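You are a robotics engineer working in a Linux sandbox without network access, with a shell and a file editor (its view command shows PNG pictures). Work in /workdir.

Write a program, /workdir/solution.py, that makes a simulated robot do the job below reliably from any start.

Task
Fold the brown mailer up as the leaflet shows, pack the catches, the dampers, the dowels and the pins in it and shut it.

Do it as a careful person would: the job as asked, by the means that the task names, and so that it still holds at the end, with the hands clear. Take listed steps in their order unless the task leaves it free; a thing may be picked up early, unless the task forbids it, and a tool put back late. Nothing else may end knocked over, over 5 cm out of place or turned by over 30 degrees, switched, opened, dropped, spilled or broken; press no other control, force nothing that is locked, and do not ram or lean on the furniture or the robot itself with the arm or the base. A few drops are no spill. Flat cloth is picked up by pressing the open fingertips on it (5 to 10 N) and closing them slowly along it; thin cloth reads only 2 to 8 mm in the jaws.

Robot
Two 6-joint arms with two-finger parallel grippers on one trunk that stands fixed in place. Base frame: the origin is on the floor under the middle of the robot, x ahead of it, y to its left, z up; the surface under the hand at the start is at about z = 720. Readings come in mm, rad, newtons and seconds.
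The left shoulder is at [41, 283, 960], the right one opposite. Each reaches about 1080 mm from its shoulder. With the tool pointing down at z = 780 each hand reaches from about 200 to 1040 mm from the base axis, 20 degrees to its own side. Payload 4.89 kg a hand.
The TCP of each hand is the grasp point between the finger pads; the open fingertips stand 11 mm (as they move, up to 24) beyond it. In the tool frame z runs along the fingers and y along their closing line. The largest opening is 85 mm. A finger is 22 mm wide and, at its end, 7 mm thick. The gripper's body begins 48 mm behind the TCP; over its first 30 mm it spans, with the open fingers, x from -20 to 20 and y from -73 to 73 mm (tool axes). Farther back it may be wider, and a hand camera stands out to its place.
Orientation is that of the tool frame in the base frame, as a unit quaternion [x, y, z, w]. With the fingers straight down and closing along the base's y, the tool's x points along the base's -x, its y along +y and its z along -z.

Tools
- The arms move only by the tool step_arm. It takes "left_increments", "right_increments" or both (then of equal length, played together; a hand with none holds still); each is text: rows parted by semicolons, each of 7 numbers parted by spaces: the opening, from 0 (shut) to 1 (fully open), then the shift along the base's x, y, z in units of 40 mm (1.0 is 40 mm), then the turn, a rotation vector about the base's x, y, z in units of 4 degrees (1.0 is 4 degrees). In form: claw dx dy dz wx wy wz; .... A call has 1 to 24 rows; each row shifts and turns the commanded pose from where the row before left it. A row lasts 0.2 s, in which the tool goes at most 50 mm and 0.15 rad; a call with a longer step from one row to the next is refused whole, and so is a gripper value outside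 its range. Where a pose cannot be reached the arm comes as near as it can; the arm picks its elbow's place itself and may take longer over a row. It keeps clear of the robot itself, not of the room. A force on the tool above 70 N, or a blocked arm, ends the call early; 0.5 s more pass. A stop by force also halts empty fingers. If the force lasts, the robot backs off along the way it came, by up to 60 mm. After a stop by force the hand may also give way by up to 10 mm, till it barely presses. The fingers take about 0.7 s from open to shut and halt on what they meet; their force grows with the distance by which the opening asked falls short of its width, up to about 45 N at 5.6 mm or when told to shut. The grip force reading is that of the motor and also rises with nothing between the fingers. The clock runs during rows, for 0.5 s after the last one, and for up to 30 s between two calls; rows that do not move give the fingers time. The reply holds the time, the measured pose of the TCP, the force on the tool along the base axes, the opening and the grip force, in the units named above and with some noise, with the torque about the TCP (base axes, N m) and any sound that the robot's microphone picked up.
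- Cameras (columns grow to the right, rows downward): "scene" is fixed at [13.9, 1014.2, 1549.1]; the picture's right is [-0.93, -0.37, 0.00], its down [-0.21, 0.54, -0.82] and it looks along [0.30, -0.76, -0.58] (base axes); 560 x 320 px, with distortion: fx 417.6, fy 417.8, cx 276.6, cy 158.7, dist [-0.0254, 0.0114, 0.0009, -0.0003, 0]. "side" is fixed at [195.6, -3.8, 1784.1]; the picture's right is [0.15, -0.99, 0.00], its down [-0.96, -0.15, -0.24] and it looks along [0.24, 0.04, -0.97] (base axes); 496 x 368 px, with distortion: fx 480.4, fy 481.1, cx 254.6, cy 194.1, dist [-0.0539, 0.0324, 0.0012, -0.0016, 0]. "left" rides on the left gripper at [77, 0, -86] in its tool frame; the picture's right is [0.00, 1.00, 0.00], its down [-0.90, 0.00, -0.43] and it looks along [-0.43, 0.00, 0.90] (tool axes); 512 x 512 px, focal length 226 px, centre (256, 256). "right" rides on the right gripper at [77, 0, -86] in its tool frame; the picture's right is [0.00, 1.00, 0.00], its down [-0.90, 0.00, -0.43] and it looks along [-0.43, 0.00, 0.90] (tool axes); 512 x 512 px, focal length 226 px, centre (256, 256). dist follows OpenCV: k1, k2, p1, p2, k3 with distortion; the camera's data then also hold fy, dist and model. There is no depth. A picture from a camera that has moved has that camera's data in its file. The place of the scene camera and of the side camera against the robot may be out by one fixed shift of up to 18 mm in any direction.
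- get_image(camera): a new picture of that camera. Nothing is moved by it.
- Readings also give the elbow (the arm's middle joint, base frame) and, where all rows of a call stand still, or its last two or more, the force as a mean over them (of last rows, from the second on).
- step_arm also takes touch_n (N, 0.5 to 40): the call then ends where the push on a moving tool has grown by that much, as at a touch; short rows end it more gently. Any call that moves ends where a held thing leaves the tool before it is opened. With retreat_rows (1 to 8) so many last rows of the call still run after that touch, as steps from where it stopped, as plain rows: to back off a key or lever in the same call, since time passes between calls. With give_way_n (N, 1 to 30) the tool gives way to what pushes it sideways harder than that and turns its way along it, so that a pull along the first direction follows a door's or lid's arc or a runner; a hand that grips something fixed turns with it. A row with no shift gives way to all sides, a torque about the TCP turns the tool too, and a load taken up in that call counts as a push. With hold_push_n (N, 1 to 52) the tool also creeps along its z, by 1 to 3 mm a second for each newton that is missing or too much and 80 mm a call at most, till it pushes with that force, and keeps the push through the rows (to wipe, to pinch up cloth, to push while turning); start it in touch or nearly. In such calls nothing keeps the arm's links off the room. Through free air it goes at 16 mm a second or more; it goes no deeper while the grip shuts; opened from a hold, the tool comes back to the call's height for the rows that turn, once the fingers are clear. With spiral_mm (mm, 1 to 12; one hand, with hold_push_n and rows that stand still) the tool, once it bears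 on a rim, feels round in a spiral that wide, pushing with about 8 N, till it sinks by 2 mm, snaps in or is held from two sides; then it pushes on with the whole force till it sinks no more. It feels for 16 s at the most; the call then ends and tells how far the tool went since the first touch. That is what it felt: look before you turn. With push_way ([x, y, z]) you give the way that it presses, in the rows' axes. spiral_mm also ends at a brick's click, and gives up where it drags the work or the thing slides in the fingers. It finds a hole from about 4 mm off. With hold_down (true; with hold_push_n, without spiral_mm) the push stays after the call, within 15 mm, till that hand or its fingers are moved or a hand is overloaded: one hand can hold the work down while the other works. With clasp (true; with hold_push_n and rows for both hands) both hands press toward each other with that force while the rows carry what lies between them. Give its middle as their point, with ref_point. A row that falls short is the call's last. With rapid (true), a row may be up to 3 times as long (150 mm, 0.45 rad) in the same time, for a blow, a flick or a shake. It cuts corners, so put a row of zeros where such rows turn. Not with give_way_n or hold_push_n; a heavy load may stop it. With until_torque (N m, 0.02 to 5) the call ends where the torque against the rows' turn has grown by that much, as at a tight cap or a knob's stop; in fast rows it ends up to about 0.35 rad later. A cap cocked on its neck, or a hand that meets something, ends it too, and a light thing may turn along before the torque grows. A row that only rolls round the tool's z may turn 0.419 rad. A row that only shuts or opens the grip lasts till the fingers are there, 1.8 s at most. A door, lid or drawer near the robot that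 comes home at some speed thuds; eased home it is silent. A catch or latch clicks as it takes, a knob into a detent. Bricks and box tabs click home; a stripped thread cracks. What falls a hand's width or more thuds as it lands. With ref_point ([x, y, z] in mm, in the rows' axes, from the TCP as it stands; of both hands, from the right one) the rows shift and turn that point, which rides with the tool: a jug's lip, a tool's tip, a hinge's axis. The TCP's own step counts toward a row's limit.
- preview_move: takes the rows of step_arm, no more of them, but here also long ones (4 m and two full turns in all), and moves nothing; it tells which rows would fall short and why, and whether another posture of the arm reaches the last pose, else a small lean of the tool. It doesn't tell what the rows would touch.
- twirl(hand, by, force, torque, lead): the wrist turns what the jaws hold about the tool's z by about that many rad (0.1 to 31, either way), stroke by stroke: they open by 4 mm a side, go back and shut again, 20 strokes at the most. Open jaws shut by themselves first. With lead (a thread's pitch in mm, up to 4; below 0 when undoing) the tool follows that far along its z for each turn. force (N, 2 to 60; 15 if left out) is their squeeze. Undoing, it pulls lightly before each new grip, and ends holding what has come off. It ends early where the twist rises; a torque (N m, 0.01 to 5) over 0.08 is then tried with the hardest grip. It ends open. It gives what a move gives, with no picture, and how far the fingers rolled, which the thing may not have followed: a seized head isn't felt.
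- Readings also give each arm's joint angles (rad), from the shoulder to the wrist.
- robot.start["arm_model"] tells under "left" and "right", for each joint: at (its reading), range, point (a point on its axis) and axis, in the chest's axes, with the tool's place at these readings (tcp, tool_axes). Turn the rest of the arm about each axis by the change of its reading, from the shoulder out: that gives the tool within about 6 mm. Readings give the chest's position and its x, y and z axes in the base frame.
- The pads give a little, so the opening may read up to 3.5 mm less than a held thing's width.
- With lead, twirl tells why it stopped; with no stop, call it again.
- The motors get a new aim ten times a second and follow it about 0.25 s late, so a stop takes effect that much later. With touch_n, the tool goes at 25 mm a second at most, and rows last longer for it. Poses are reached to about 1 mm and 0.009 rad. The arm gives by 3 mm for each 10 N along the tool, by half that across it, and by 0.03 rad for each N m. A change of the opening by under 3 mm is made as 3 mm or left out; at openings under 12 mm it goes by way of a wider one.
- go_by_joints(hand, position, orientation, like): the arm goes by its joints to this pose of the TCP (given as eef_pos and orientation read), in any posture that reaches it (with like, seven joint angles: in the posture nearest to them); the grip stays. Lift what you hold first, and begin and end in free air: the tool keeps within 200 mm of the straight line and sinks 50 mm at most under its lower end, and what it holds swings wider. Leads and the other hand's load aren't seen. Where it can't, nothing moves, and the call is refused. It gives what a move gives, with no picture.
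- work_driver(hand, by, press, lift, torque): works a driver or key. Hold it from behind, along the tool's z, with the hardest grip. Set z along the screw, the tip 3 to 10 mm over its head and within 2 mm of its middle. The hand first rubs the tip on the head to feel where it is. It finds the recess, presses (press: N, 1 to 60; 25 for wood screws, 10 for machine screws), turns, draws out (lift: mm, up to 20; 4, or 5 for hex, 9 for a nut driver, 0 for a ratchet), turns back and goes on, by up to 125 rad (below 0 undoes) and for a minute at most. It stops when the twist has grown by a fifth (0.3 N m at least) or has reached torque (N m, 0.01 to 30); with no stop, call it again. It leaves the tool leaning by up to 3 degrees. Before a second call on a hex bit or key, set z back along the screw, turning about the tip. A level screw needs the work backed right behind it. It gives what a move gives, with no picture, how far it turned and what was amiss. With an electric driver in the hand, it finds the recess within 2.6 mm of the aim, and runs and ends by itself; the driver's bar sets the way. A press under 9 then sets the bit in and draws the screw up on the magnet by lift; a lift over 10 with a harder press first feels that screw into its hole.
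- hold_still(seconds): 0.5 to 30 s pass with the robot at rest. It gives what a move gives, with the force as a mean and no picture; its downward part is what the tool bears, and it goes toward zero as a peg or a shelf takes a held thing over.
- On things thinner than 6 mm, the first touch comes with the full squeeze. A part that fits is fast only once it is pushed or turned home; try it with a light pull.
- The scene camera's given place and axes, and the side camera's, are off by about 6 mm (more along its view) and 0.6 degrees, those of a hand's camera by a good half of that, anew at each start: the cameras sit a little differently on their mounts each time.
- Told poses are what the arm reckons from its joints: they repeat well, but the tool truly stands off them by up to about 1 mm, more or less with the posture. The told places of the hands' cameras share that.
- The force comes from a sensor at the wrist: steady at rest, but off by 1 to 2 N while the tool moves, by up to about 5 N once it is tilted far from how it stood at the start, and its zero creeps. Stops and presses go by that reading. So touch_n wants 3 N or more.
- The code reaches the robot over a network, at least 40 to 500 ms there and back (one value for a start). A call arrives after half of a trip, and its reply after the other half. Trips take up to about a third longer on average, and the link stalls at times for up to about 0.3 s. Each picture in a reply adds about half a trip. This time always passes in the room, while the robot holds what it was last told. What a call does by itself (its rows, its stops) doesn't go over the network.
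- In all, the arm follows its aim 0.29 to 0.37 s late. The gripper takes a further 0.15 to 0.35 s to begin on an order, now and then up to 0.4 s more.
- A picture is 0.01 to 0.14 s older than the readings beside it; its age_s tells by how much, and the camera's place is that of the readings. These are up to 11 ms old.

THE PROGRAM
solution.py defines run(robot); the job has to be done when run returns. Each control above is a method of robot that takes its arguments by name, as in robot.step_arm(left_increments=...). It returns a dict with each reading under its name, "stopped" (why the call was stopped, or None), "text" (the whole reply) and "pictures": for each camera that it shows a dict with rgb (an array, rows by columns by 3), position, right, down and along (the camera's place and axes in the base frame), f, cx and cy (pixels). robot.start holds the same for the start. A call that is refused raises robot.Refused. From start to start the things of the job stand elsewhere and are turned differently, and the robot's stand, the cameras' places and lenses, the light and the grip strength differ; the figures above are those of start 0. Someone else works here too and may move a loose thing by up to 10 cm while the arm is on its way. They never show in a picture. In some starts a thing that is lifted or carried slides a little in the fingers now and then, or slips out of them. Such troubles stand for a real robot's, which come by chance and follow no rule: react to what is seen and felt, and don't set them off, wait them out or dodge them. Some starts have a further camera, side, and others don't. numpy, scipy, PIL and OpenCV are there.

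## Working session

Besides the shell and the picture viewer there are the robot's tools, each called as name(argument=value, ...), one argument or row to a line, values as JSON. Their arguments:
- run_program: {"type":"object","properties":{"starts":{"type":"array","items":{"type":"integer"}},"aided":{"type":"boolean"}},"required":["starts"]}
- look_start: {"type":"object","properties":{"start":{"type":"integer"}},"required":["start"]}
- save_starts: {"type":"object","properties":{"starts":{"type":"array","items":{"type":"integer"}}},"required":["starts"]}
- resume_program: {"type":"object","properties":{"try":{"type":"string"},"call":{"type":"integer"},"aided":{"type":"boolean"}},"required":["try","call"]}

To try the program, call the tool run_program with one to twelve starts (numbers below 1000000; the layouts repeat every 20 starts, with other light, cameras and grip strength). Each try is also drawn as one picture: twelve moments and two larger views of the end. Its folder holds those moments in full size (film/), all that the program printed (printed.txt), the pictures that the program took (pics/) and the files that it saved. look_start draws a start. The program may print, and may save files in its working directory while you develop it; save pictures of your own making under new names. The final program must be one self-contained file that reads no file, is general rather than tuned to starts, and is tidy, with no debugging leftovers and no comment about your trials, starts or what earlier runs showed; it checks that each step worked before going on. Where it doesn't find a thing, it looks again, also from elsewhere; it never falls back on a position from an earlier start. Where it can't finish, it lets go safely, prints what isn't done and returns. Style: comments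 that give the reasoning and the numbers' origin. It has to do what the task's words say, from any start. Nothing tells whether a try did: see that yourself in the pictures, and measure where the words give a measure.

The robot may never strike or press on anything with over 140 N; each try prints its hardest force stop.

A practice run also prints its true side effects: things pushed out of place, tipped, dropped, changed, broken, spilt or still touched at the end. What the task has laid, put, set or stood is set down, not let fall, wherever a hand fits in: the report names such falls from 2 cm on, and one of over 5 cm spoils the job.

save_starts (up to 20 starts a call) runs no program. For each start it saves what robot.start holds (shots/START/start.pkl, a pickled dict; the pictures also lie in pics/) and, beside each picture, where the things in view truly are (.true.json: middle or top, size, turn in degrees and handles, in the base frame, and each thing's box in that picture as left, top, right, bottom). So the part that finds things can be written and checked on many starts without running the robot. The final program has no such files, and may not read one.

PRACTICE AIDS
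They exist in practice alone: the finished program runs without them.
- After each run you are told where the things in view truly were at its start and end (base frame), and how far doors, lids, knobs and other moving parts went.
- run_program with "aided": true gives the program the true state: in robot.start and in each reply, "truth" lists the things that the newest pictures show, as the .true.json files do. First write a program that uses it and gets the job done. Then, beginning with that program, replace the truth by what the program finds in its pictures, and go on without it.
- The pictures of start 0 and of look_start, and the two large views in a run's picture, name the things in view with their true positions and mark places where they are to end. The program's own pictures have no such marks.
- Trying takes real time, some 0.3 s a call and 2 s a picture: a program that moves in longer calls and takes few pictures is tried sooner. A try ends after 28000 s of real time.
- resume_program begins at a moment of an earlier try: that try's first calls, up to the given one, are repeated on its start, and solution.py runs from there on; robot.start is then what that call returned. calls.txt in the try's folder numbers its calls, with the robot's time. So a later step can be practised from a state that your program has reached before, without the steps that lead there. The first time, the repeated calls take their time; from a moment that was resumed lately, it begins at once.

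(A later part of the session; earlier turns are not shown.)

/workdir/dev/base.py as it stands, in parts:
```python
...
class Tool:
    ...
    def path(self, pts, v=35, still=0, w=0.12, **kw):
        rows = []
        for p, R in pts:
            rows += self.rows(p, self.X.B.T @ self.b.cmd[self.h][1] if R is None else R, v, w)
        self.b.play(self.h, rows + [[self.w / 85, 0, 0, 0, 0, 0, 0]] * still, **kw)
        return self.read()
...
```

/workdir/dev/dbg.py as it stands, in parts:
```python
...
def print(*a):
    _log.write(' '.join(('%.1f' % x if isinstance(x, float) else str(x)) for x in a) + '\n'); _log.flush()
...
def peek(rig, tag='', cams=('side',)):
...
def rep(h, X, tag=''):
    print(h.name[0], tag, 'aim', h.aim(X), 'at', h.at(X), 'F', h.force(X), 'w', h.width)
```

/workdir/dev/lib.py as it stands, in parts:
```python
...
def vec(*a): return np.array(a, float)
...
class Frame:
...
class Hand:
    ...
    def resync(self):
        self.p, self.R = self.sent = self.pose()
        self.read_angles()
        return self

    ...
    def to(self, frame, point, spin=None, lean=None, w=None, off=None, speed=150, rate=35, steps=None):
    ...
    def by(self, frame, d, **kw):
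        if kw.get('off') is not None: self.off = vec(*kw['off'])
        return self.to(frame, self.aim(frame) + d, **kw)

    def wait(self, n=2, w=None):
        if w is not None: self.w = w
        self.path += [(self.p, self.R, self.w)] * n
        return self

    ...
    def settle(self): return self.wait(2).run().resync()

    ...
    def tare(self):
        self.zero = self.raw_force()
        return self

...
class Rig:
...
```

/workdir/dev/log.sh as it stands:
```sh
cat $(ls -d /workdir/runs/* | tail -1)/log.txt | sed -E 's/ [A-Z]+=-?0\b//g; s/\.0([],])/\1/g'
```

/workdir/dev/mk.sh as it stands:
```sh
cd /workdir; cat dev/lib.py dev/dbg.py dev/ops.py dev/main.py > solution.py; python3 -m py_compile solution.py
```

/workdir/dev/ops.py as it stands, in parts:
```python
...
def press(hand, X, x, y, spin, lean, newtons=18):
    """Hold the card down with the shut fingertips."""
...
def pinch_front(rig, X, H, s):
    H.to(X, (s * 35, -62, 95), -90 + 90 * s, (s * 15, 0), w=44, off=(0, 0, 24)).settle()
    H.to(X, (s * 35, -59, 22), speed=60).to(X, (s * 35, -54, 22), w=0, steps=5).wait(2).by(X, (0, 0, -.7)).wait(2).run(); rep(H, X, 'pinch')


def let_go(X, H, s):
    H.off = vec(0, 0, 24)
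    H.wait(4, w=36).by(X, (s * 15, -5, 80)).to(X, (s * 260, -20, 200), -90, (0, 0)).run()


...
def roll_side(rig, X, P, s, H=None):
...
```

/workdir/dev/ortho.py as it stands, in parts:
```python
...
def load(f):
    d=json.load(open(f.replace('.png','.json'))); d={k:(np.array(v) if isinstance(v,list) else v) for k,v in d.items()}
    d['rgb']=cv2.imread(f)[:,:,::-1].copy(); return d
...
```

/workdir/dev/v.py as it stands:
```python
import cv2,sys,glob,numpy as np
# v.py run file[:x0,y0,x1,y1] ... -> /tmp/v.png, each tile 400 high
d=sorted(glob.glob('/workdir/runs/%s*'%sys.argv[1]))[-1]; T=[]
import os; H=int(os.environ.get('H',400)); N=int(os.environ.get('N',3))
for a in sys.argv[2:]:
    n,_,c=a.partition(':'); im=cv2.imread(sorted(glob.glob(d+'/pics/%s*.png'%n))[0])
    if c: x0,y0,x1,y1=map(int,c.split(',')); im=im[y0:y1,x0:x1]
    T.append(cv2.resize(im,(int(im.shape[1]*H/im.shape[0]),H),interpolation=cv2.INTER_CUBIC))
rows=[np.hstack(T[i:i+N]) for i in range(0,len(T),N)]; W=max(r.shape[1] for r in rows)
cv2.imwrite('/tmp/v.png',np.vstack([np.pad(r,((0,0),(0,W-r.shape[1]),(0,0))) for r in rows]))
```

```bash
cd /workdir; cat > dev/main.py <<'E'
def run(robot):
    rig = Rig(robot); L, R = rig.left, rig.right
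    X = Frame(440, 17, -90)
    L.angles[0] = 90; R.angles[0] = 180; L.resync(); R.resync(); R.off = vec(0, 0, 24); R.w = 0; L.w = 0
    P = R
    def show(tag): P.wait(2).run(); peek(rig, tag, ('side', P.name)); rep(P, X)
    for k in range(4):
        P.by(X, (0, 0, -2), speed=5); show('push')
    P.wait(3, w=14); show('loose')
    R.wait(4, w=26).by(X, (0, 0, 70)).wait(1).run(); peek(rig, 'done', ('side', 'right', 'scene'))
E
sh dev/mk.sh
```

```text
(no output)
```

resume_program(
  try="035_start15",
  call=122,
  aided=true,
)

```text
start 15: the program ran to its end; ended at 285 s after 19 calls; force stops 0; side effects: wr box lid is still touched; wr box flap is still touched; picture: runs/036_start15/film.png
truly, at the start (base frame, mm): brown mailer middle [435.0, 15.0, 721.0], turned -97.0 degrees; catches middle [494.0, 334.0, 729.0], turned -6.0 degrees; brown mailer inside top [439.0, 14.0, 723.0], turned -97.0 degrees; dampers middle [599.0, 290.0, 729.0], turned 107.0 degrees; dowels middle [502.0, -266.0, 729.0], turned 2.0 degrees; pins middle [390.0, -317.0, 729.0], turned -91.0 degrees; brown mailer right lid wing middle [583.0, -111.0, 721.0], turned to 0.0 degrees (shut 90.0, open 0.0); brown mailer right back ear middle [500.0, -113.0, 721.0], turned to 0.0 degrees (shut 90.0, open 0.0); brown mailer tuck flap middle [671.0, -14.0, 721.0], turned to -0.0 degrees (shut 90.0, open 0.0); mailer leaflet middle [822.0, 32.0, 853.0], turned -80.0 degrees; brown mailer lid middle [595.0, -5.0, 721.0], turned to -0.0 degrees (shut 90.0, open 0.0); brown mailer right inner wall middle [412.0, -171.0, 721.0], turned to 0.0 degrees (shut 90.0, open 0.0); brown mailer left lid wing middle [609.0, 101.0, 721.0], turned to 0.0 degrees (shut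 90.0, open 0.0); brown mailer right wall top middle [416.0, -141.0, 721.0], turned to 0.0 degrees (shut 90.0, open 0.0); brown mailer back wall middle [516.0, 5.0, 721.0], turned to -0.0 degrees (shut 90.0, open 0.0); brown mailer right outer wall middle [420.0, -111.0, 721.0], turned to -0.0 degrees (shut 90.0, open 0.0)
truly, at the end (base frame, mm): brown mailer middle [438.0, 19.0, 721.0], turned -89.0 degrees; catches middle [494.0, 334.0, 729.0], turned -6.0 degrees; brown mailer inside top [442.0, 19.0, 723.0], turned -89.0 degrees; dampers middle [599.0, 290.0, 729.0], turned 107.0 degrees; dowels middle [502.0, -266.0, 729.0], turned 2.0 degrees; pins middle [390.0, -317.0, 729.0], turned -91.0 degrees; brown mailer right wall top middle [439.0, -76.0, 778.0], turned to 70.1 degrees (shut 90.0, open 0.0); brown mailer tuck flap middle [477.0, 19.0, 904.0], turned to -0.1 degrees (shut 90.0, open 0.0); brown mailer right front ear middle [405.0, -77.0, 751.0], turned to 89.5 degrees (shut 90.0, open 0.0); brown mailer right inner wall middle [439.0, -73.0, 752.0], turned to 108.7 degrees (shut 90.0, open 0.0); brown mailer right outer wall middle [439.0, -80.0, 749.0], turned to 89.8 degrees (shut 90.0, open 0.0); brown mailer lid middle [485.0, 19.0, 829.0], turned to 4.5 degrees (shut 90.0, open 0.0); brown mailer right lid wing middle [486.0, -88.0, 830.0], turned to -0.9 degrees (shut 90.0, open 0.0); brown mailer left lid wing middle [484.0, 126.0, 829.0], turned to 0.1 degrees (shut 90.0, open 0.0); brown mailer front wall middle [380.0, 18.0, 748.0], turned to 82.2 degrees (shut 90.0, open 0.0); brown mailer back wall middle [491.0, 19.0, 749.0], turned to 91.6 degrees (shut 90.0, open 0.0)
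truly, parts that move: brown mailer right lid wing turns from 90 (shut) to 0 (open) degrees: 0 at the start, -1 to 0.1 on the way, -0.9 at the end; brown mailer right back ear turns from 90 (shut) to 0 (open) degrees: 0 at the start, 0 to 90.1 on the way, 89.5 at the end; brown mailer tuck flap turns from 90 (shut) to 0 (open) degrees: -0 at the start, -2 to -0 on the way, -0.1 at the end; brown mailer lid turns from 90 (shut) to 0 (open) degrees: -0 at the start, -0 to 6.7 on the way, 4.5 at the end; brown mailer right inner wall turns from 90 (shut) to 0 (open) degrees: 0 at the start, 0 to 110.3 on the way, 108.7 at the end; brown mailer left lid wing turns from 90 (shut) to 0 (open) degrees: 0 at the start, 0 to 0.1 on the way, 0.1 at the end; brown mailer right wall top turns from 90 (shut) to 0 (open) degrees: 0 at the start, 0 to 98.2 on the way, 70.1 at the end; brown mailer back wall turns from 90 (shut) to 0 (open) degrees: -0 at the start, -0 to 91.6 on the way, 91.6 at the end
```

```bash
cd /workdir; sh dev/log.sh
```

```text
#3 push FW=82 L=5 RBE=90 RFE=90 RIW=110 RLW=-1 ROW=90 RWT=70 ([439, 18, 721], -89, 0)
r  aim [ 94.5 -36.4   4.9] at [ 94.4 -36.4   6.9] F [-0.  -1.4  8.4] w 9.6
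#6 push FW=82 L=5 RBE=90 RFE=90 RIW=110 RLW=-1 ROW=90 RWT=70 ([439, 19, 721], -89, 0)
r  aim [ 94.5 -36.4   2.9] at [ 94.4 -36.4   6.9] F [ 0.9 -2.6 14. ] w 9.6
#9 push FW=82 L=5 RBE=90 RFE=90 RIW=110 RLW=-1 ROW=90 RWT=70 ([439, 19, 721], -89, 0)
r  aim [ 94.5 -36.4   0.9] at [ 94.3 -36.2   6.8] F [ 1.6 -3.8 19.4] w 9.6
#12 push FW=82 L=5 RBE=90 RFE=90 RIW=109 RLW=-1 ROW=90 RWT=71 ([439, 19, 721], -89, 0)
r  aim [ 94.5 -36.4  -1.1] at [ 94.3 -36.2   6.7] F [ 0.2 -2.7 24.2] w 9.6
#15 loose FW=82 L=5 RBE=90 RFE=90 RIW=109 RLW=-1 ROW=90 RWT=70 ([438, 19, 721], -89, 0)
r  aim [ 94.5 -36.4  -1.1] at [ 94.2 -36.4   6.8] F [-0.8  0.2  0.2] w 14.5
#19 done BW=92 FW=82 L=4 RBE=90 RFE=90 RIW=109 RLW=-1 ROW=90 RWT=70 ([438, 19, 721], -89, 0)
```

```bash
cd /workdir; ls runs/036_start15; tail -22 runs/036_start15/calls.txt | cut -c1-200; head -c 600 runs/036_start15/printed.txt; ls runs/036_start15/pics | grep png | tail -4;  python3 - <<'E'
import glob,os
f=sorted(glob.glob('runs/036_start15/pics/*right.png')); g=sorted(glob.glob('runs/036_start15/pics/*scene.png'))
os.system('H=500 python3 dev/v.py 036 '+' '.join(os.path.basename(x)[:-4]+':156,130,356,330' for x in f[-2:]))
E
```

```text
calls.txt
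film
film.png
log.txt
pics
printed.txt
solution.py
120 266.2 s get_image
121 266.6 s get_image
122 268.7 s step_arm
123 270.4 s step_arm
124 270.6 s get_image
125 270.9 s get_image
126 272.7 s step_arm
127 272.9 s get_image
128 273.2 s get_image
129 275.0 s step_arm
130 275.2 s get_image
131 275.6 s get_image
132 277.3 s step_arm
133 277.5 s get_image
134 277.9 s get_image
135 280.6 s step_arm
136 280.9 s get_image
137 281.2 s get_image
138 284.2 s step_arm
139 284.4 s get_image
140 284.7 s get_image
141 285.0 s get_image
174_right.png
176_side.png
177_right.png
178_scene.png
```

View /tmp/v.png

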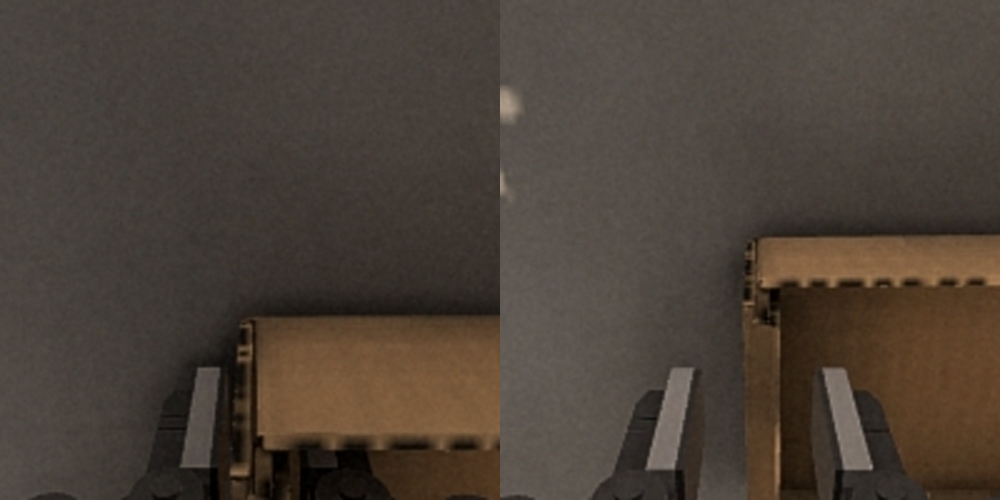

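```bash
cd /workdir; cat > dev/main.py <<'E'
def run(robot):
    rig = Rig(robot); L, R = rig.left, rig.right
    X = Frame(438, 19, -89)
    L.angles[0] = 90; R.angles[0] = 180; L.resync(); R.resync(); R.off = vec(0, 0, 24); R.w = 26; L.w = 0
    P = R
    def show(tag): P.wait(2).run(); peek(rig, tag, ('side', P.name)); rep(P, X)
    P.to(X, (94, -20, 75), w=0, lean=(0, -5)).wait(3).settle().tare().to(X, (94, -20, 62), speed=20)
    for k in range(7):
        P.by(X, (0, 0, -2), speed=5); show('push')
    print(rig.last['text']); print(list(rig.last))
    R.by(X, (0, 0, 50)).wait(1).run(); peek(rig, 'done', ('side', 'right', 'scene'))
E
sh dev/mk.sh
```

```text
(no output)
```

resume_program(
  try="036_start15",
  call=138,
  aided=true,
)

```text
start 15: the program ran to its end; ended at 306 s after 26 calls; force stops 0; side effects: wr box lid is still touched; wr box flap is still touched; picture: runs/037_start15/film.png
truly, at the start (base frame, mm): brown mailer middle [435.0, 15.0, 721.0], turned -97.0 degrees; catches middle [494.0, 334.0, 729.0], turned -6.0 degrees; brown mailer inside top [439.0, 14.0, 723.0], turned -97.0 degrees; dampers middle [599.0, 290.0, 729.0], turned 107.0 degrees; dowels middle [502.0, -266.0, 729.0], turned 2.0 degrees; pins middle [390.0, -317.0, 729.0], turned -91.0 degrees; brown mailer right lid wing middle [583.0, -111.0, 721.0], turned to 0.0 degrees (shut 90.0, open 0.0); brown mailer right back ear middle [500.0, -113.0, 721.0], turned to 0.0 degrees (shut 90.0, open 0.0); brown mailer tuck flap middle [671.0, -14.0, 721.0], turned to -0.0 degrees (shut 90.0, open 0.0); mailer leaflet middle [822.0, 32.0, 853.0], turned -80.0 degrees; brown mailer lid middle [595.0, -5.0, 721.0], turned to -0.0 degrees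 (shut 90.0, open 0.0); brown mailer right inner wall middle [412.0, -171.0, 721.0], turned to 0.0 degrees (shut 90.0, open 0.0); brown mailer left lid wing middle [609.0, 101.0, 721.0], turned to 0.0 degrees (shut 90.0, open 0.0); brown mailer right wall top middle [416.0, -141.0, 721.0], turned to 0.0 degrees (shut 90.0, open 0.0); brown mailer back wall middle [516.0, 5.0, 721.0], turned to -0.0 degrees (shut 90.0, open 0.0); brown mailer right outer wall middle [420.0, -111.0, 721.0], turned to -0.0 degrees (shut 90.0, open 0.0)
truly, at the end (base frame, mm): brown mailer middle [438.0, 19.0, 721.0], turned -89.0 degrees; catches middle [494.0, 334.0, 729.0], turned -6.0 degrees; brown mailer inside top [442.0, 19.0, 723.0], turned -89.0 degrees; dampers middle [599.0, 290.0, 729.0], turned 107.0 degrees; dowels middle [502.0, -266.0, 729.0], turned 2.0 degrees; pins middle [390.0, -317.0, 729.0], turned -91.0 degrees; brown mailer tuck flap middle [477.0, 19.0, 905.0], turned to 0.1 degrees (shut 90.0, open 0.0); brown mailer right wall top middle [439.0, -76.0, 778.0], turned to 72.0 degrees (shut 90.0, open 0.0); brown mailer right lid wing middle [486.0, -88.0, 830.0], turned to -0.9 degrees (shut 90.0, open 0.0); brown mailer lid middle [485.0, 19.0, 829.0], turned to 4.3 degrees (shut 90.0, open 0.0); brown mailer left lid wing middle [484.0, 126.0, 829.0], turned to 0.1 degrees (shut 90.0, open 0.0); brown mailer right front ear middle [404.0, -77.0, 751.0], turned to 89.4 degrees (shut 90.0, open 0.0); brown mailer right inner wall middle [438.0, -73.0, 752.0], turned to 106.9 degrees (shut 90.0, open 0.0); brown mailer right outer wall middle [439.0, -80.0, 749.0], turned to 89.7 degrees (shut 90.0, open 0.0); brown mailer front wall middle [380.0, 18.0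, 748.0], turned to 82.3 degrees (shut 90.0, open 0.0); brown mailer back wall middle [491.0, 19.0, 749.0], turned to 91.5 degrees (shut 90.0, open 0.0)
truly, parts that move: brown mailer right lid wing turns from 90 (shut) to 0 (open) degrees: 0 at the start, -0.9 to 0 on the way, -0.9 at the end; brown mailer right back ear turns from 90 (shut) to 0 (open) degrees: 0 at the start, 0 to 0 on the way, 0 at the end; brown mailer tuck flap turns from 90 (shut) to 0 (open) degrees: -0 at the start, -0.4 to 0.1 on the way, 0.1 at the end; brown mailer lid turns from 90 (shut) to 0 (open) degrees: -0 at the start, -0 to 5.2 on the way, 4.3 at the end; brown mailer right inner wall turns from 90 (shut) to 0 (open) degrees: 0 at the start, 0 to 110.2 on the way, 106.9 at the end; brown mailer left lid wing turns from 90 (shut) to 0 (open) degrees: 0 at the start, 0 to 0.1 on the way, 0.1 at the end; brown mailer right wall top turns from 90 (shut) to 0 (open) degrees: 0 at the start, 0 to 73.1 on the way, 72 at the end; brown mailer back wall turns from 90 (shut) to 0 (open) degrees: -0 at the start, -0 to 91.6 on the way, 91.5 at the end
```

```bash
cd /workdir; sh dev/log.sh
```

```text
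#4 push BW=92 FW=82 L=4 RFE=90 RIW=109 RLW=-1 ROW=90 RWT=70 ([438, 19, 722], -89, 0)
r  aim [ 94. -20.  60.] at [ 94.3 -19.7  60.6] F [-0.2  0.2  1.4] w 0.0
#7 push BW=92 FW=82 L=4 RFE=90 RIW=109 RLW=-1 ROW=90 RWT=70 ([438, 19, 721], -89, 0)
r  aim [ 94. -20.  58.] at [ 94.2 -19.7  60.2] F [ 0.3 -0.3  5.4] w 0.0
#10 push BW=92 FW=82 L=4 RFE=90 RIW=108 RLW=-1 ROW=90 RWT=71 ([438, 19, 721], -89, 0)
r  aim [ 94. -20.  56.] at [ 94.3 -19.7  60.1] F [ 1.  -1.2 10.7] w 0.0
#13 push BW=92 FW=82 L=4 RFE=89 RIW=107 RLW=-1 ROW=90 RWT=72 ([438, 19, 721], -89, 0)
r  aim [ 94. -20.  54.] at [ 94.3 -19.8  59.9] F [ 2.  -2.1 16.1] w 0.0
#16 push BW=92 FW=82 L=4 RFE=89 RIW=106 RLW=-1 ROW=90 RWT=72 ([438, 19, 721], -89, 0)
r  aim [ 94. -20.  52.] at [ 94.2 -19.7  59.7] F [ 2.8 -2.9 21.3] w 0.0
#19 push BW=92 FW=82 L=5 RFE=89 RIW=106 RLW=-1 ROW=90 RWT=73 ([438, 19, 721], -89, 0)
r  aim [ 94. -20.  50.] at [ 94.2 -19.7  59.6] F [ 3.2 -3.4 24.2] w 0.0
#22 push BW=92 FW=82 L=5 RFE=89 RIW=106 RLW=-1 ROW=90 RWT=73 ([438, 19, 722], -89, 0)
r  aim [ 94. -20.  48.] at [ 93.9 -19.7  59.3] F [ 4.  -4.1 29.5] w 0.0
t: 302.6
left_eef_pos: [477.5, 70.2, 894.3]
left_orientation: [0.702, 0.71, 0.038, 0.039]
left_ft_force: [0.2, 1.5, 2.1]
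left_mean force: [0.75, 1.43, 1.82]
left_ft_torque: [-0.01, -0.03, 0.06]
left_width: 2.9
left_grasp_force: 17.2
left_joint angles: [0.471, 0.246, 0, 2.007, 2.351, 1.62, -1.093]
left_elbow: [148.9, 367, 1372]
right_eef_pos: [417.9, -75.3, 803.2]
right_orientation: [0, 0.999, 0.001, 0.042]
right_ft_force: [-3.8, -3.6, 28.7]
right_mean force: [-4.48, -3.92, 29.7]
right_ft_torque: [-0.15, 0.33, 0]
right_width: 0.0
right_grasp_force: 12.5
right_joint angles: [0.513, 0.342, 0, 2.199, 2.615, 1.611, 0.511]
right_elbow: [180.8, -344, 1360]
right joints allow a turn about the tool's z of: [2.443, -3.491]
chest position: [-0.4, 0.1, 959.9]
chest axes: [[1, 0, 0.0005], [0, 1, 0], [-0.0005, 0, 1]]
['stopped', 'text', 't', 'left_eef_pos', 'left_orientation', 'left_ft_force', 'left_mean force', 'left_ft_torque', 'left_width', 'left_grasp_force', 'left_joint angles', 'left_elbow', 'right_eef_pos', 'right_orientation', 'right_ft_force', 'right_mean force', 'right_ft_torque', 'right_width', 'right_grasp_force', 'right_joint angles', 'right_elbow', "right joints allow a turn about the tool's z of", 'chest position', 'chest axes', 'truth', 'pictures']
#26 done BW=92 FW=82 L=4 RFE=89 RIW=107 RLW=-1 ROW=90 RWT=72 ([438, 19, 721], -89, 0)
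```

```bash
cd /workdir
cat >> dev/ops.py <<'E'


def press_top(rig, X, P, s):
    def show(tag): P.wait(2).run(); peek(rig, tag, ('side', P.name)); rep(P, X)
    P.off = vec(0, 0, 24)
    P.wait(4, w=14); show('loose')
    P.wait(2, w=24).settle().by(X, (0, 0, 66)).to(X, (s * 94, -10, 72), w=0, lean=(0, -8)).wait(3).settle().tare().to(X, (s * 94, -10, 61), speed=20)
    P.to(X, (s * 94, -10, 51), speed=5); show('top')
    P.by(X, (0, 0, 40), speed=60); show('free')
E
cat > dev/main.py <<'E'
def run(robot):
    rig = Rig(robot); L, R = rig.left, rig.right
    X = Frame(439, 18, -89)
    L.angles[0] = 90; R.angles[0] = 180; L.resync(); R.resync(); R.off = vec(0, 0, 24); R.w = 0; L.w = 0
    L.wait(4, w=40).settle().by(X, (0, 0, 75)).to(X, (-120, -62, 230), lean=(-15, 0)).run(); peek(rig, 'lid free', ('side', 'left'))
    pinch_front(rig, X, L, -1); peek(rig, 'fw', ('side', 'left'))
    press_top(rig, X, R, 1)
    let_go(X, L, -1); pinch_front(rig, X, R, 1); peek(rig, 'fw', ('side', 'left'))
    roll_side(rig, X, L, -1)
    press_top(rig, X, L, -1)
    let_go(X, R, 1); L.to(X, (-260, -20, 200), -90, (0, 0)).run(); peek(rig, 'end', ('side', 'left', 'scene'))
E
sh dev/mk.sh
```

```text
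(no output)
```

resume_program(
  try="035_start15",
  call=122,
  aided=true,
)

```text
start 15: the program ran to its end; ended at 373 s after 63 calls; force stops 0; side effects: none; picture: runs/038_start15/film.png
truly, at the start (base frame, mm): brown mailer middle [435.0, 15.0, 721.0], turned -97.0 degrees; catches middle [494.0, 334.0, 729.0], turned -6.0 degrees; brown mailer inside top [439.0, 14.0, 723.0], turned -97.0 degrees; dampers middle [599.0, 290.0, 729.0], turned 107.0 degrees; dowels middle [502.0, -266.0, 729.0], turned 2.0 degrees; pins middle [390.0, -317.0, 729.0], turned -91.0 degrees; brown mailer right lid wing middle [583.0, -111.0, 721.0], turned to 0.0 degrees (shut 90.0, open 0.0); brown mailer right back ear middle [500.0, -113.0, 721.0], turned to 0.0 degrees (shut 90.0, open 0.0); brown mailer tuck flap middle [671.0, -14.0, 721.0], turned to -0.0 degrees (shut 90.0, open 0.0); mailer leaflet middle [822.0, 32.0, 853.0], turned -80.0 degrees; brown mailer lid middle [595.0, -5.0, 721.0], turned to -0.0 degrees (shut 90.0, open 0.0); brown mailer right inner wall middle [412.0, -171.0, 721.0], turned to 0.0 degrees (shut 90.0, open 0.0); brown mailer left lid wing middle [609.0, 101.0, 721.0], turned to 0.0 degrees (shut 90.0, open 0.0); brown mailer right wall top middle [416.0, -141.0, 721.0], turned to 0.0 degrees (shut 90.0, open 0.0); brown mailer back wall middle [516.0, 5.0, 721.0], turned to -0.0 degrees (shut 90.0, open 0.0); brown mailer right outer wall middle [420.0, -111.0, 721.0], turned to -0.0 degrees (shut 90.0, open 0.0)
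truly, at the end (base frame, mm): brown mailer middle [438.0, 18.0, 721.0], turned -89.0 degrees; catches middle [494.0, 334.0, 729.0], turned -6.0 degrees; brown mailer inside top [442.0, 18.0, 723.0], turned -89.0 degrees; dampers middle [599.0, 290.0, 729.0], turned 107.0 degrees; dowels middle [502.0, -266.0, 729.0], turned 2.0 degrees; pins middle [390.0, -317.0, 729.0], turned -91.0 degrees; brown mailer left lid wing middle [491.0, 126.0, 830.0], turned to 0.1 degrees (shut 90.0, open 0.0); brown mailer right lid wing middle [495.0, -88.0, 830.0], turned to -0.9 degrees (shut 90.0, open 0.0); brown mailer left wall top middle [436.0, 114.0, 777.0], turned to 84.9 degrees (shut 90.0, open 0.0); brown mailer right wall top middle [440.0, -77.0, 777.0], turned to 87.2 degrees (shut 90.0, open 0.0); brown mailer left outer wall middle [436.0, 117.0, 749.0], turned to 89.5 degrees (shut 90.0, open 0.0); brown mailer right outer wall middle [440.0, -80.0, 749.0], turned to 89.5 degrees (shut 90.0, open 0.0); brown mailer left inner wall middle [436.0, 110.0, 750.0], turned to 94.3 degrees (shut 90.0, open 0.0); brown mailer right inner wall middle [440.0, -73.0, 750.0], turned to 92.0 degrees (shut 90.0, open 0.0); brown mailer tuck flap middle [494.0, 19.0, 905.0], turned to -0.4 degrees (shut 90.0, open 0.0); brown mailer lid middle [493.0, 19.0, 829.0], turned to 0.5 degrees (shut 90.0, open 0.0)
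truly, parts that move: brown mailer right lid wing turns from 90 (shut) to 0 (open) degrees: 0 at the start, -0.9 to 0 on the way, -0.9 at the end; brown mailer right back ear turns from 90 (shut) to 0 (open) degrees: 0 at the start, 0 to 89.4 on the way, 89.4 at the end; brown mailer tuck flap turns from 90 (shut) to 0 (open) degrees: -0 at the start, -0.4 to -0 on the way, -0.4 at the end; brown mailer lid turns from 90 (shut) to 0 (open) degrees: -0 at the start, -0 to 5 on the way, 0.5 at the end; brown mailer right inner wall turns from 90 (shut) to 0 (open) degrees: 0 at the start, 0 to 110.2 on the way, 92 at the end; brown mailer left lid wing turns from 90 (shut) to 0 (open) degrees: 0 at the start, 0 to 0.1 on the way, 0.1 at the end; brown mailer right wall top turns from 90 (shut) to 0 (open) degrees: 0 at the start, 0 to 88.2 on the way, 87.2 at the end; brown mailer back wall turns from 90 (shut) to 0 (open) degrees: -0 at the start, -0 to 91.5 on the way, 89.3 at the end
```

```bash
cd /workdir; sh dev/log.sh
```

```text
#4 lid free BW=92 FW=82 L=1 RFE=90 RIW=110 RLW=-1 ROW=90 RWT=70 ([440, 18, 721], -90, 0)
l pinch aim [-35.  -54.   21.3] at [-34.5 -53.3  22.1] F [ 0.5 -0.1  0.8] w 3.2
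#8 fw BW=91 FW=90 LBE=86 LFE=84 LOW=35 RFE=90 RIW=110 RLW=-1 ROW=90 RWT=71 ([439, 18, 722], -90, 0)
#11 loose BW=82 FW=90 LBE=76 LFE=84 LOW=35 LWT=1 RFE=90 RIW=104 ROW=90 RWT=75 ([440, 18, 721], -89, 0)
r  aim [ 94.9 -37.1   6.9] at [ 95.1 -37.1   5.2] F [-0.5  0.1  0.9] w 14.5
NOTE 14 ['heard: click, click']
#16 top BW=86 FW=90 LBE=79 LFE=84 LOW=34 RFE=90 RIW=92 RLW=-1 ROW=90 RWT=88 ([440, 18, 721], -89, 0)
r  aim [ 94. -10.  51.] at [ 93.2 -10.   59.2] F [ 1.2 -3.4 20. ] w 0.0
#19 free BW=86 FW=90 LBE=79 LFE=84 LOW=34 RFE=90 RIW=92 RLW=-1 ROW=90 RWT=87 ([439, 18, 722], -89, 0)
r  aim [ 94. -10.  91.] at [94.5 -9.8 90.7] F [-0.2 -0.3 -0.2] w 0.0
r pinch aim [ 35.  -54.   21.3] at [ 35.2 -54.6  21.7] F [-0.8  1.3  1.6] w 2.9
#24 fw BW=86 FW=90 LBE=79 LFE=84 RBE=89 RFE=90 RIW=92 RLW=-1 ROW=90 RWT=87 ([438, 19, 722], -89, 0)
#29 over FW=90 LBE=90 LFE=90 LIW=12 LOW=90 LWT=64 RBE=89 RIW=92 ROW=90 RWT=87 ([438, 18, 721], -89, 0)
l  aim [-87.4 -10.   59.9] at [-88.  -10.2  59.6] F [-0.6  0.5  2.6] w 58.3
#32 side FW=90 LBE=90 LFE=90 LIW=9 LOW=90 LWT=67 RBE=89 RIW=92 ROW=90 RWT=87 ([438, 18, 722], -89, 0)
l  aim [-79.2 -10.   58.5] at [-79.6 -10.2  58.2] F [0.  0.1 2.1] w 44.4
#35 deeper FW=90 LBE=90 LFE=90 LIW=16 LOW=90 LWT=99 RBE=89 RIW=92 ROW=90 RWT=87 ([438, 18, 721], -89, 0)
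l  aim [-81.5 -10.   41. ] at [-81.9 -10.2  42.3] F [-2.1  0.1  5.4] w 34.8
#38 low BW=88 FW=90 LBE=90 LIW=55 LOW=90 LWT=99 RBE=89 RIW=92 ROW=90 RWT=87 ([438, 18, 722], -89, 0)
l  aim [-82.5 -10.    6. ] at [-83.  -10.3   5.7] F [-1.7 -0.1  3.4] w 33.6
#41 half BW=88 FW=90 LBE=89 LFE=89 LIW=82 LOW=89 LWT=84 RIW=92 ROW=90 RWT=87 ([438, 19, 722], -89, 0)
l  aim [-89.8 -10.    6. ] at [-89.3 -10.6   5.5] F [1.  0.4 0.1] w 22.9
#44 clamp FW=90 LBE=90 LFE=90 LIW=109 LOW=90 LWT=71 RIW=92 ROW=90 RWT=87 ([438, 18, 721], -89, 0)
l  aim [-94.8 -10.    6. ] at [-94.8 -10.4   6. ] F [-2.7  0.9  0.8] w 9.3
#47 hard FW=90 LBE=90 LFE=90 LIW=109 LOW=90 LWT=71 RIW=92 ROW=90 RWT=87 ([438, 18, 721], -89, 0)
l  aim [-94.8 -10.    6. ] at [-94.8 -10.4   6. ] F [-2.8  1.   0.5] w 9.3
#50 loose FW=90 LBE=90 LFE=90 LIW=102 LOW=90 LWT=77 RIW=92 ROW=90 RWT=87 ([438, 18, 722], -89, 0)
l  aim [-94.8 -10.    6.2] at [-94.8 -10.4   6.2] F [-0.5  0.5  0.4] w 14.5
NOTE 53 ['heard: click, click']
#55 top FW=90 LBE=90 LFE=90 LIW=96 LOW=90 LWT=85 RIW=92 ROW=90 RWT=87 ([438, 18, 721], -89, 0)
l  aim [-94. -10.  51.] at [-93.5  -9.3  59. ] F [ 0.5 -1.7 20.4] w 0.0
#58 free FW=90 LBE=90 LFE=90 LIW=94 LOW=90 LWT=85 RIW=92 ROW=90 RWT=87 ([438, 18, 722], -89, 0)
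l  aim [-94. -10.  91.] at [-94.3 -10.   91.2] F [ 0.3 -0.3 -0.2] w 0.0
#63 end LBE=90 LIW=94 LOW=90 LWT=85 RIW=92 RLW=-1 ROW=90 RWT=87 ([438, 18, 721], -89, 0)
```

```bash
cd /workdir
python3 - <<'E'
import json
d=json.load(open('shots/0/pics/000_side.true.json'))
print({k:v for k,v in d.items() if k!='things'})
for t in d['things']:
    if 'inside' in t['name'] or t['name'] in('pins','brown mailer') or 'goal' in str(t) or 'tuck' in t['name']: print(t)
E
tail -3 runs/038_start15/calls.txt
```

```text
{'time_s': 0.0}
{'name': 'brown mailer', 'centre': [383.0, 38.0, 721.0], 'size': [196.0, 108.0, 3.0], 'yaw': -94.0, 'tilt': 0, 'foot_top_z': [720.0, 723.0], 'box': [202, 192, 298, 258]}
{'name': 'brown mailer inside', 'top': [387.0, 38.0, 723.0], 'size': [152.0, 81.0], 'yaw': -94.0}
{'name': 'pins', 'centre': [450.0, -243.0, 729.0], 'size': [52.0, 36.0, 18.0], 'yaw': 109.0, 'tilt': 0, 'foot_top_z': [720.0, 738.0], 'box': [364, 203, 392, 224]}
{'name': 'brown mailer tuck flap', 'centre': [621.0, 20.0, 721.0], 'handles': [[637.0, 19.0, 721.0]], 'moves': 'turns', 'axis': [-0.07, -1.0, 0.0], 'pivot': [596.0, 22.0, 721.0], 'now': -0.0, 'shut_open': [90.0, 0.0], 'box': [238, 112, 308, 144]}
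183 372.2 s get_image
184 372.5 s get_image
185 372.9 s get_image
```

```bash
cd /workdir; ls; ls dev; cat dev/mk.sh; cat dev/log.sh
```

```text
__pycache__
dev
pics
runs
shots
solution.py
start0
base.py
dbg.py
e1.py
e2.py
e3.py
e4.py
e5.py
e6.py
e7.py
geo.py
lay.py
lib.py
log.sh
main.py
mk.sh
ops.py
ortho.py
t1.py
v.py
cd /workdir; cat dev/lib.py dev/dbg.py dev/ops.py dev/main.py > solution.py; python3 -m py_compile solution.py
cat $(ls -d /workdir/runs/* | tail -1)/log.txt | sed -E 's/ [A-Z]+=-?0\b//g; s/\.0([],])/\1/g'
```

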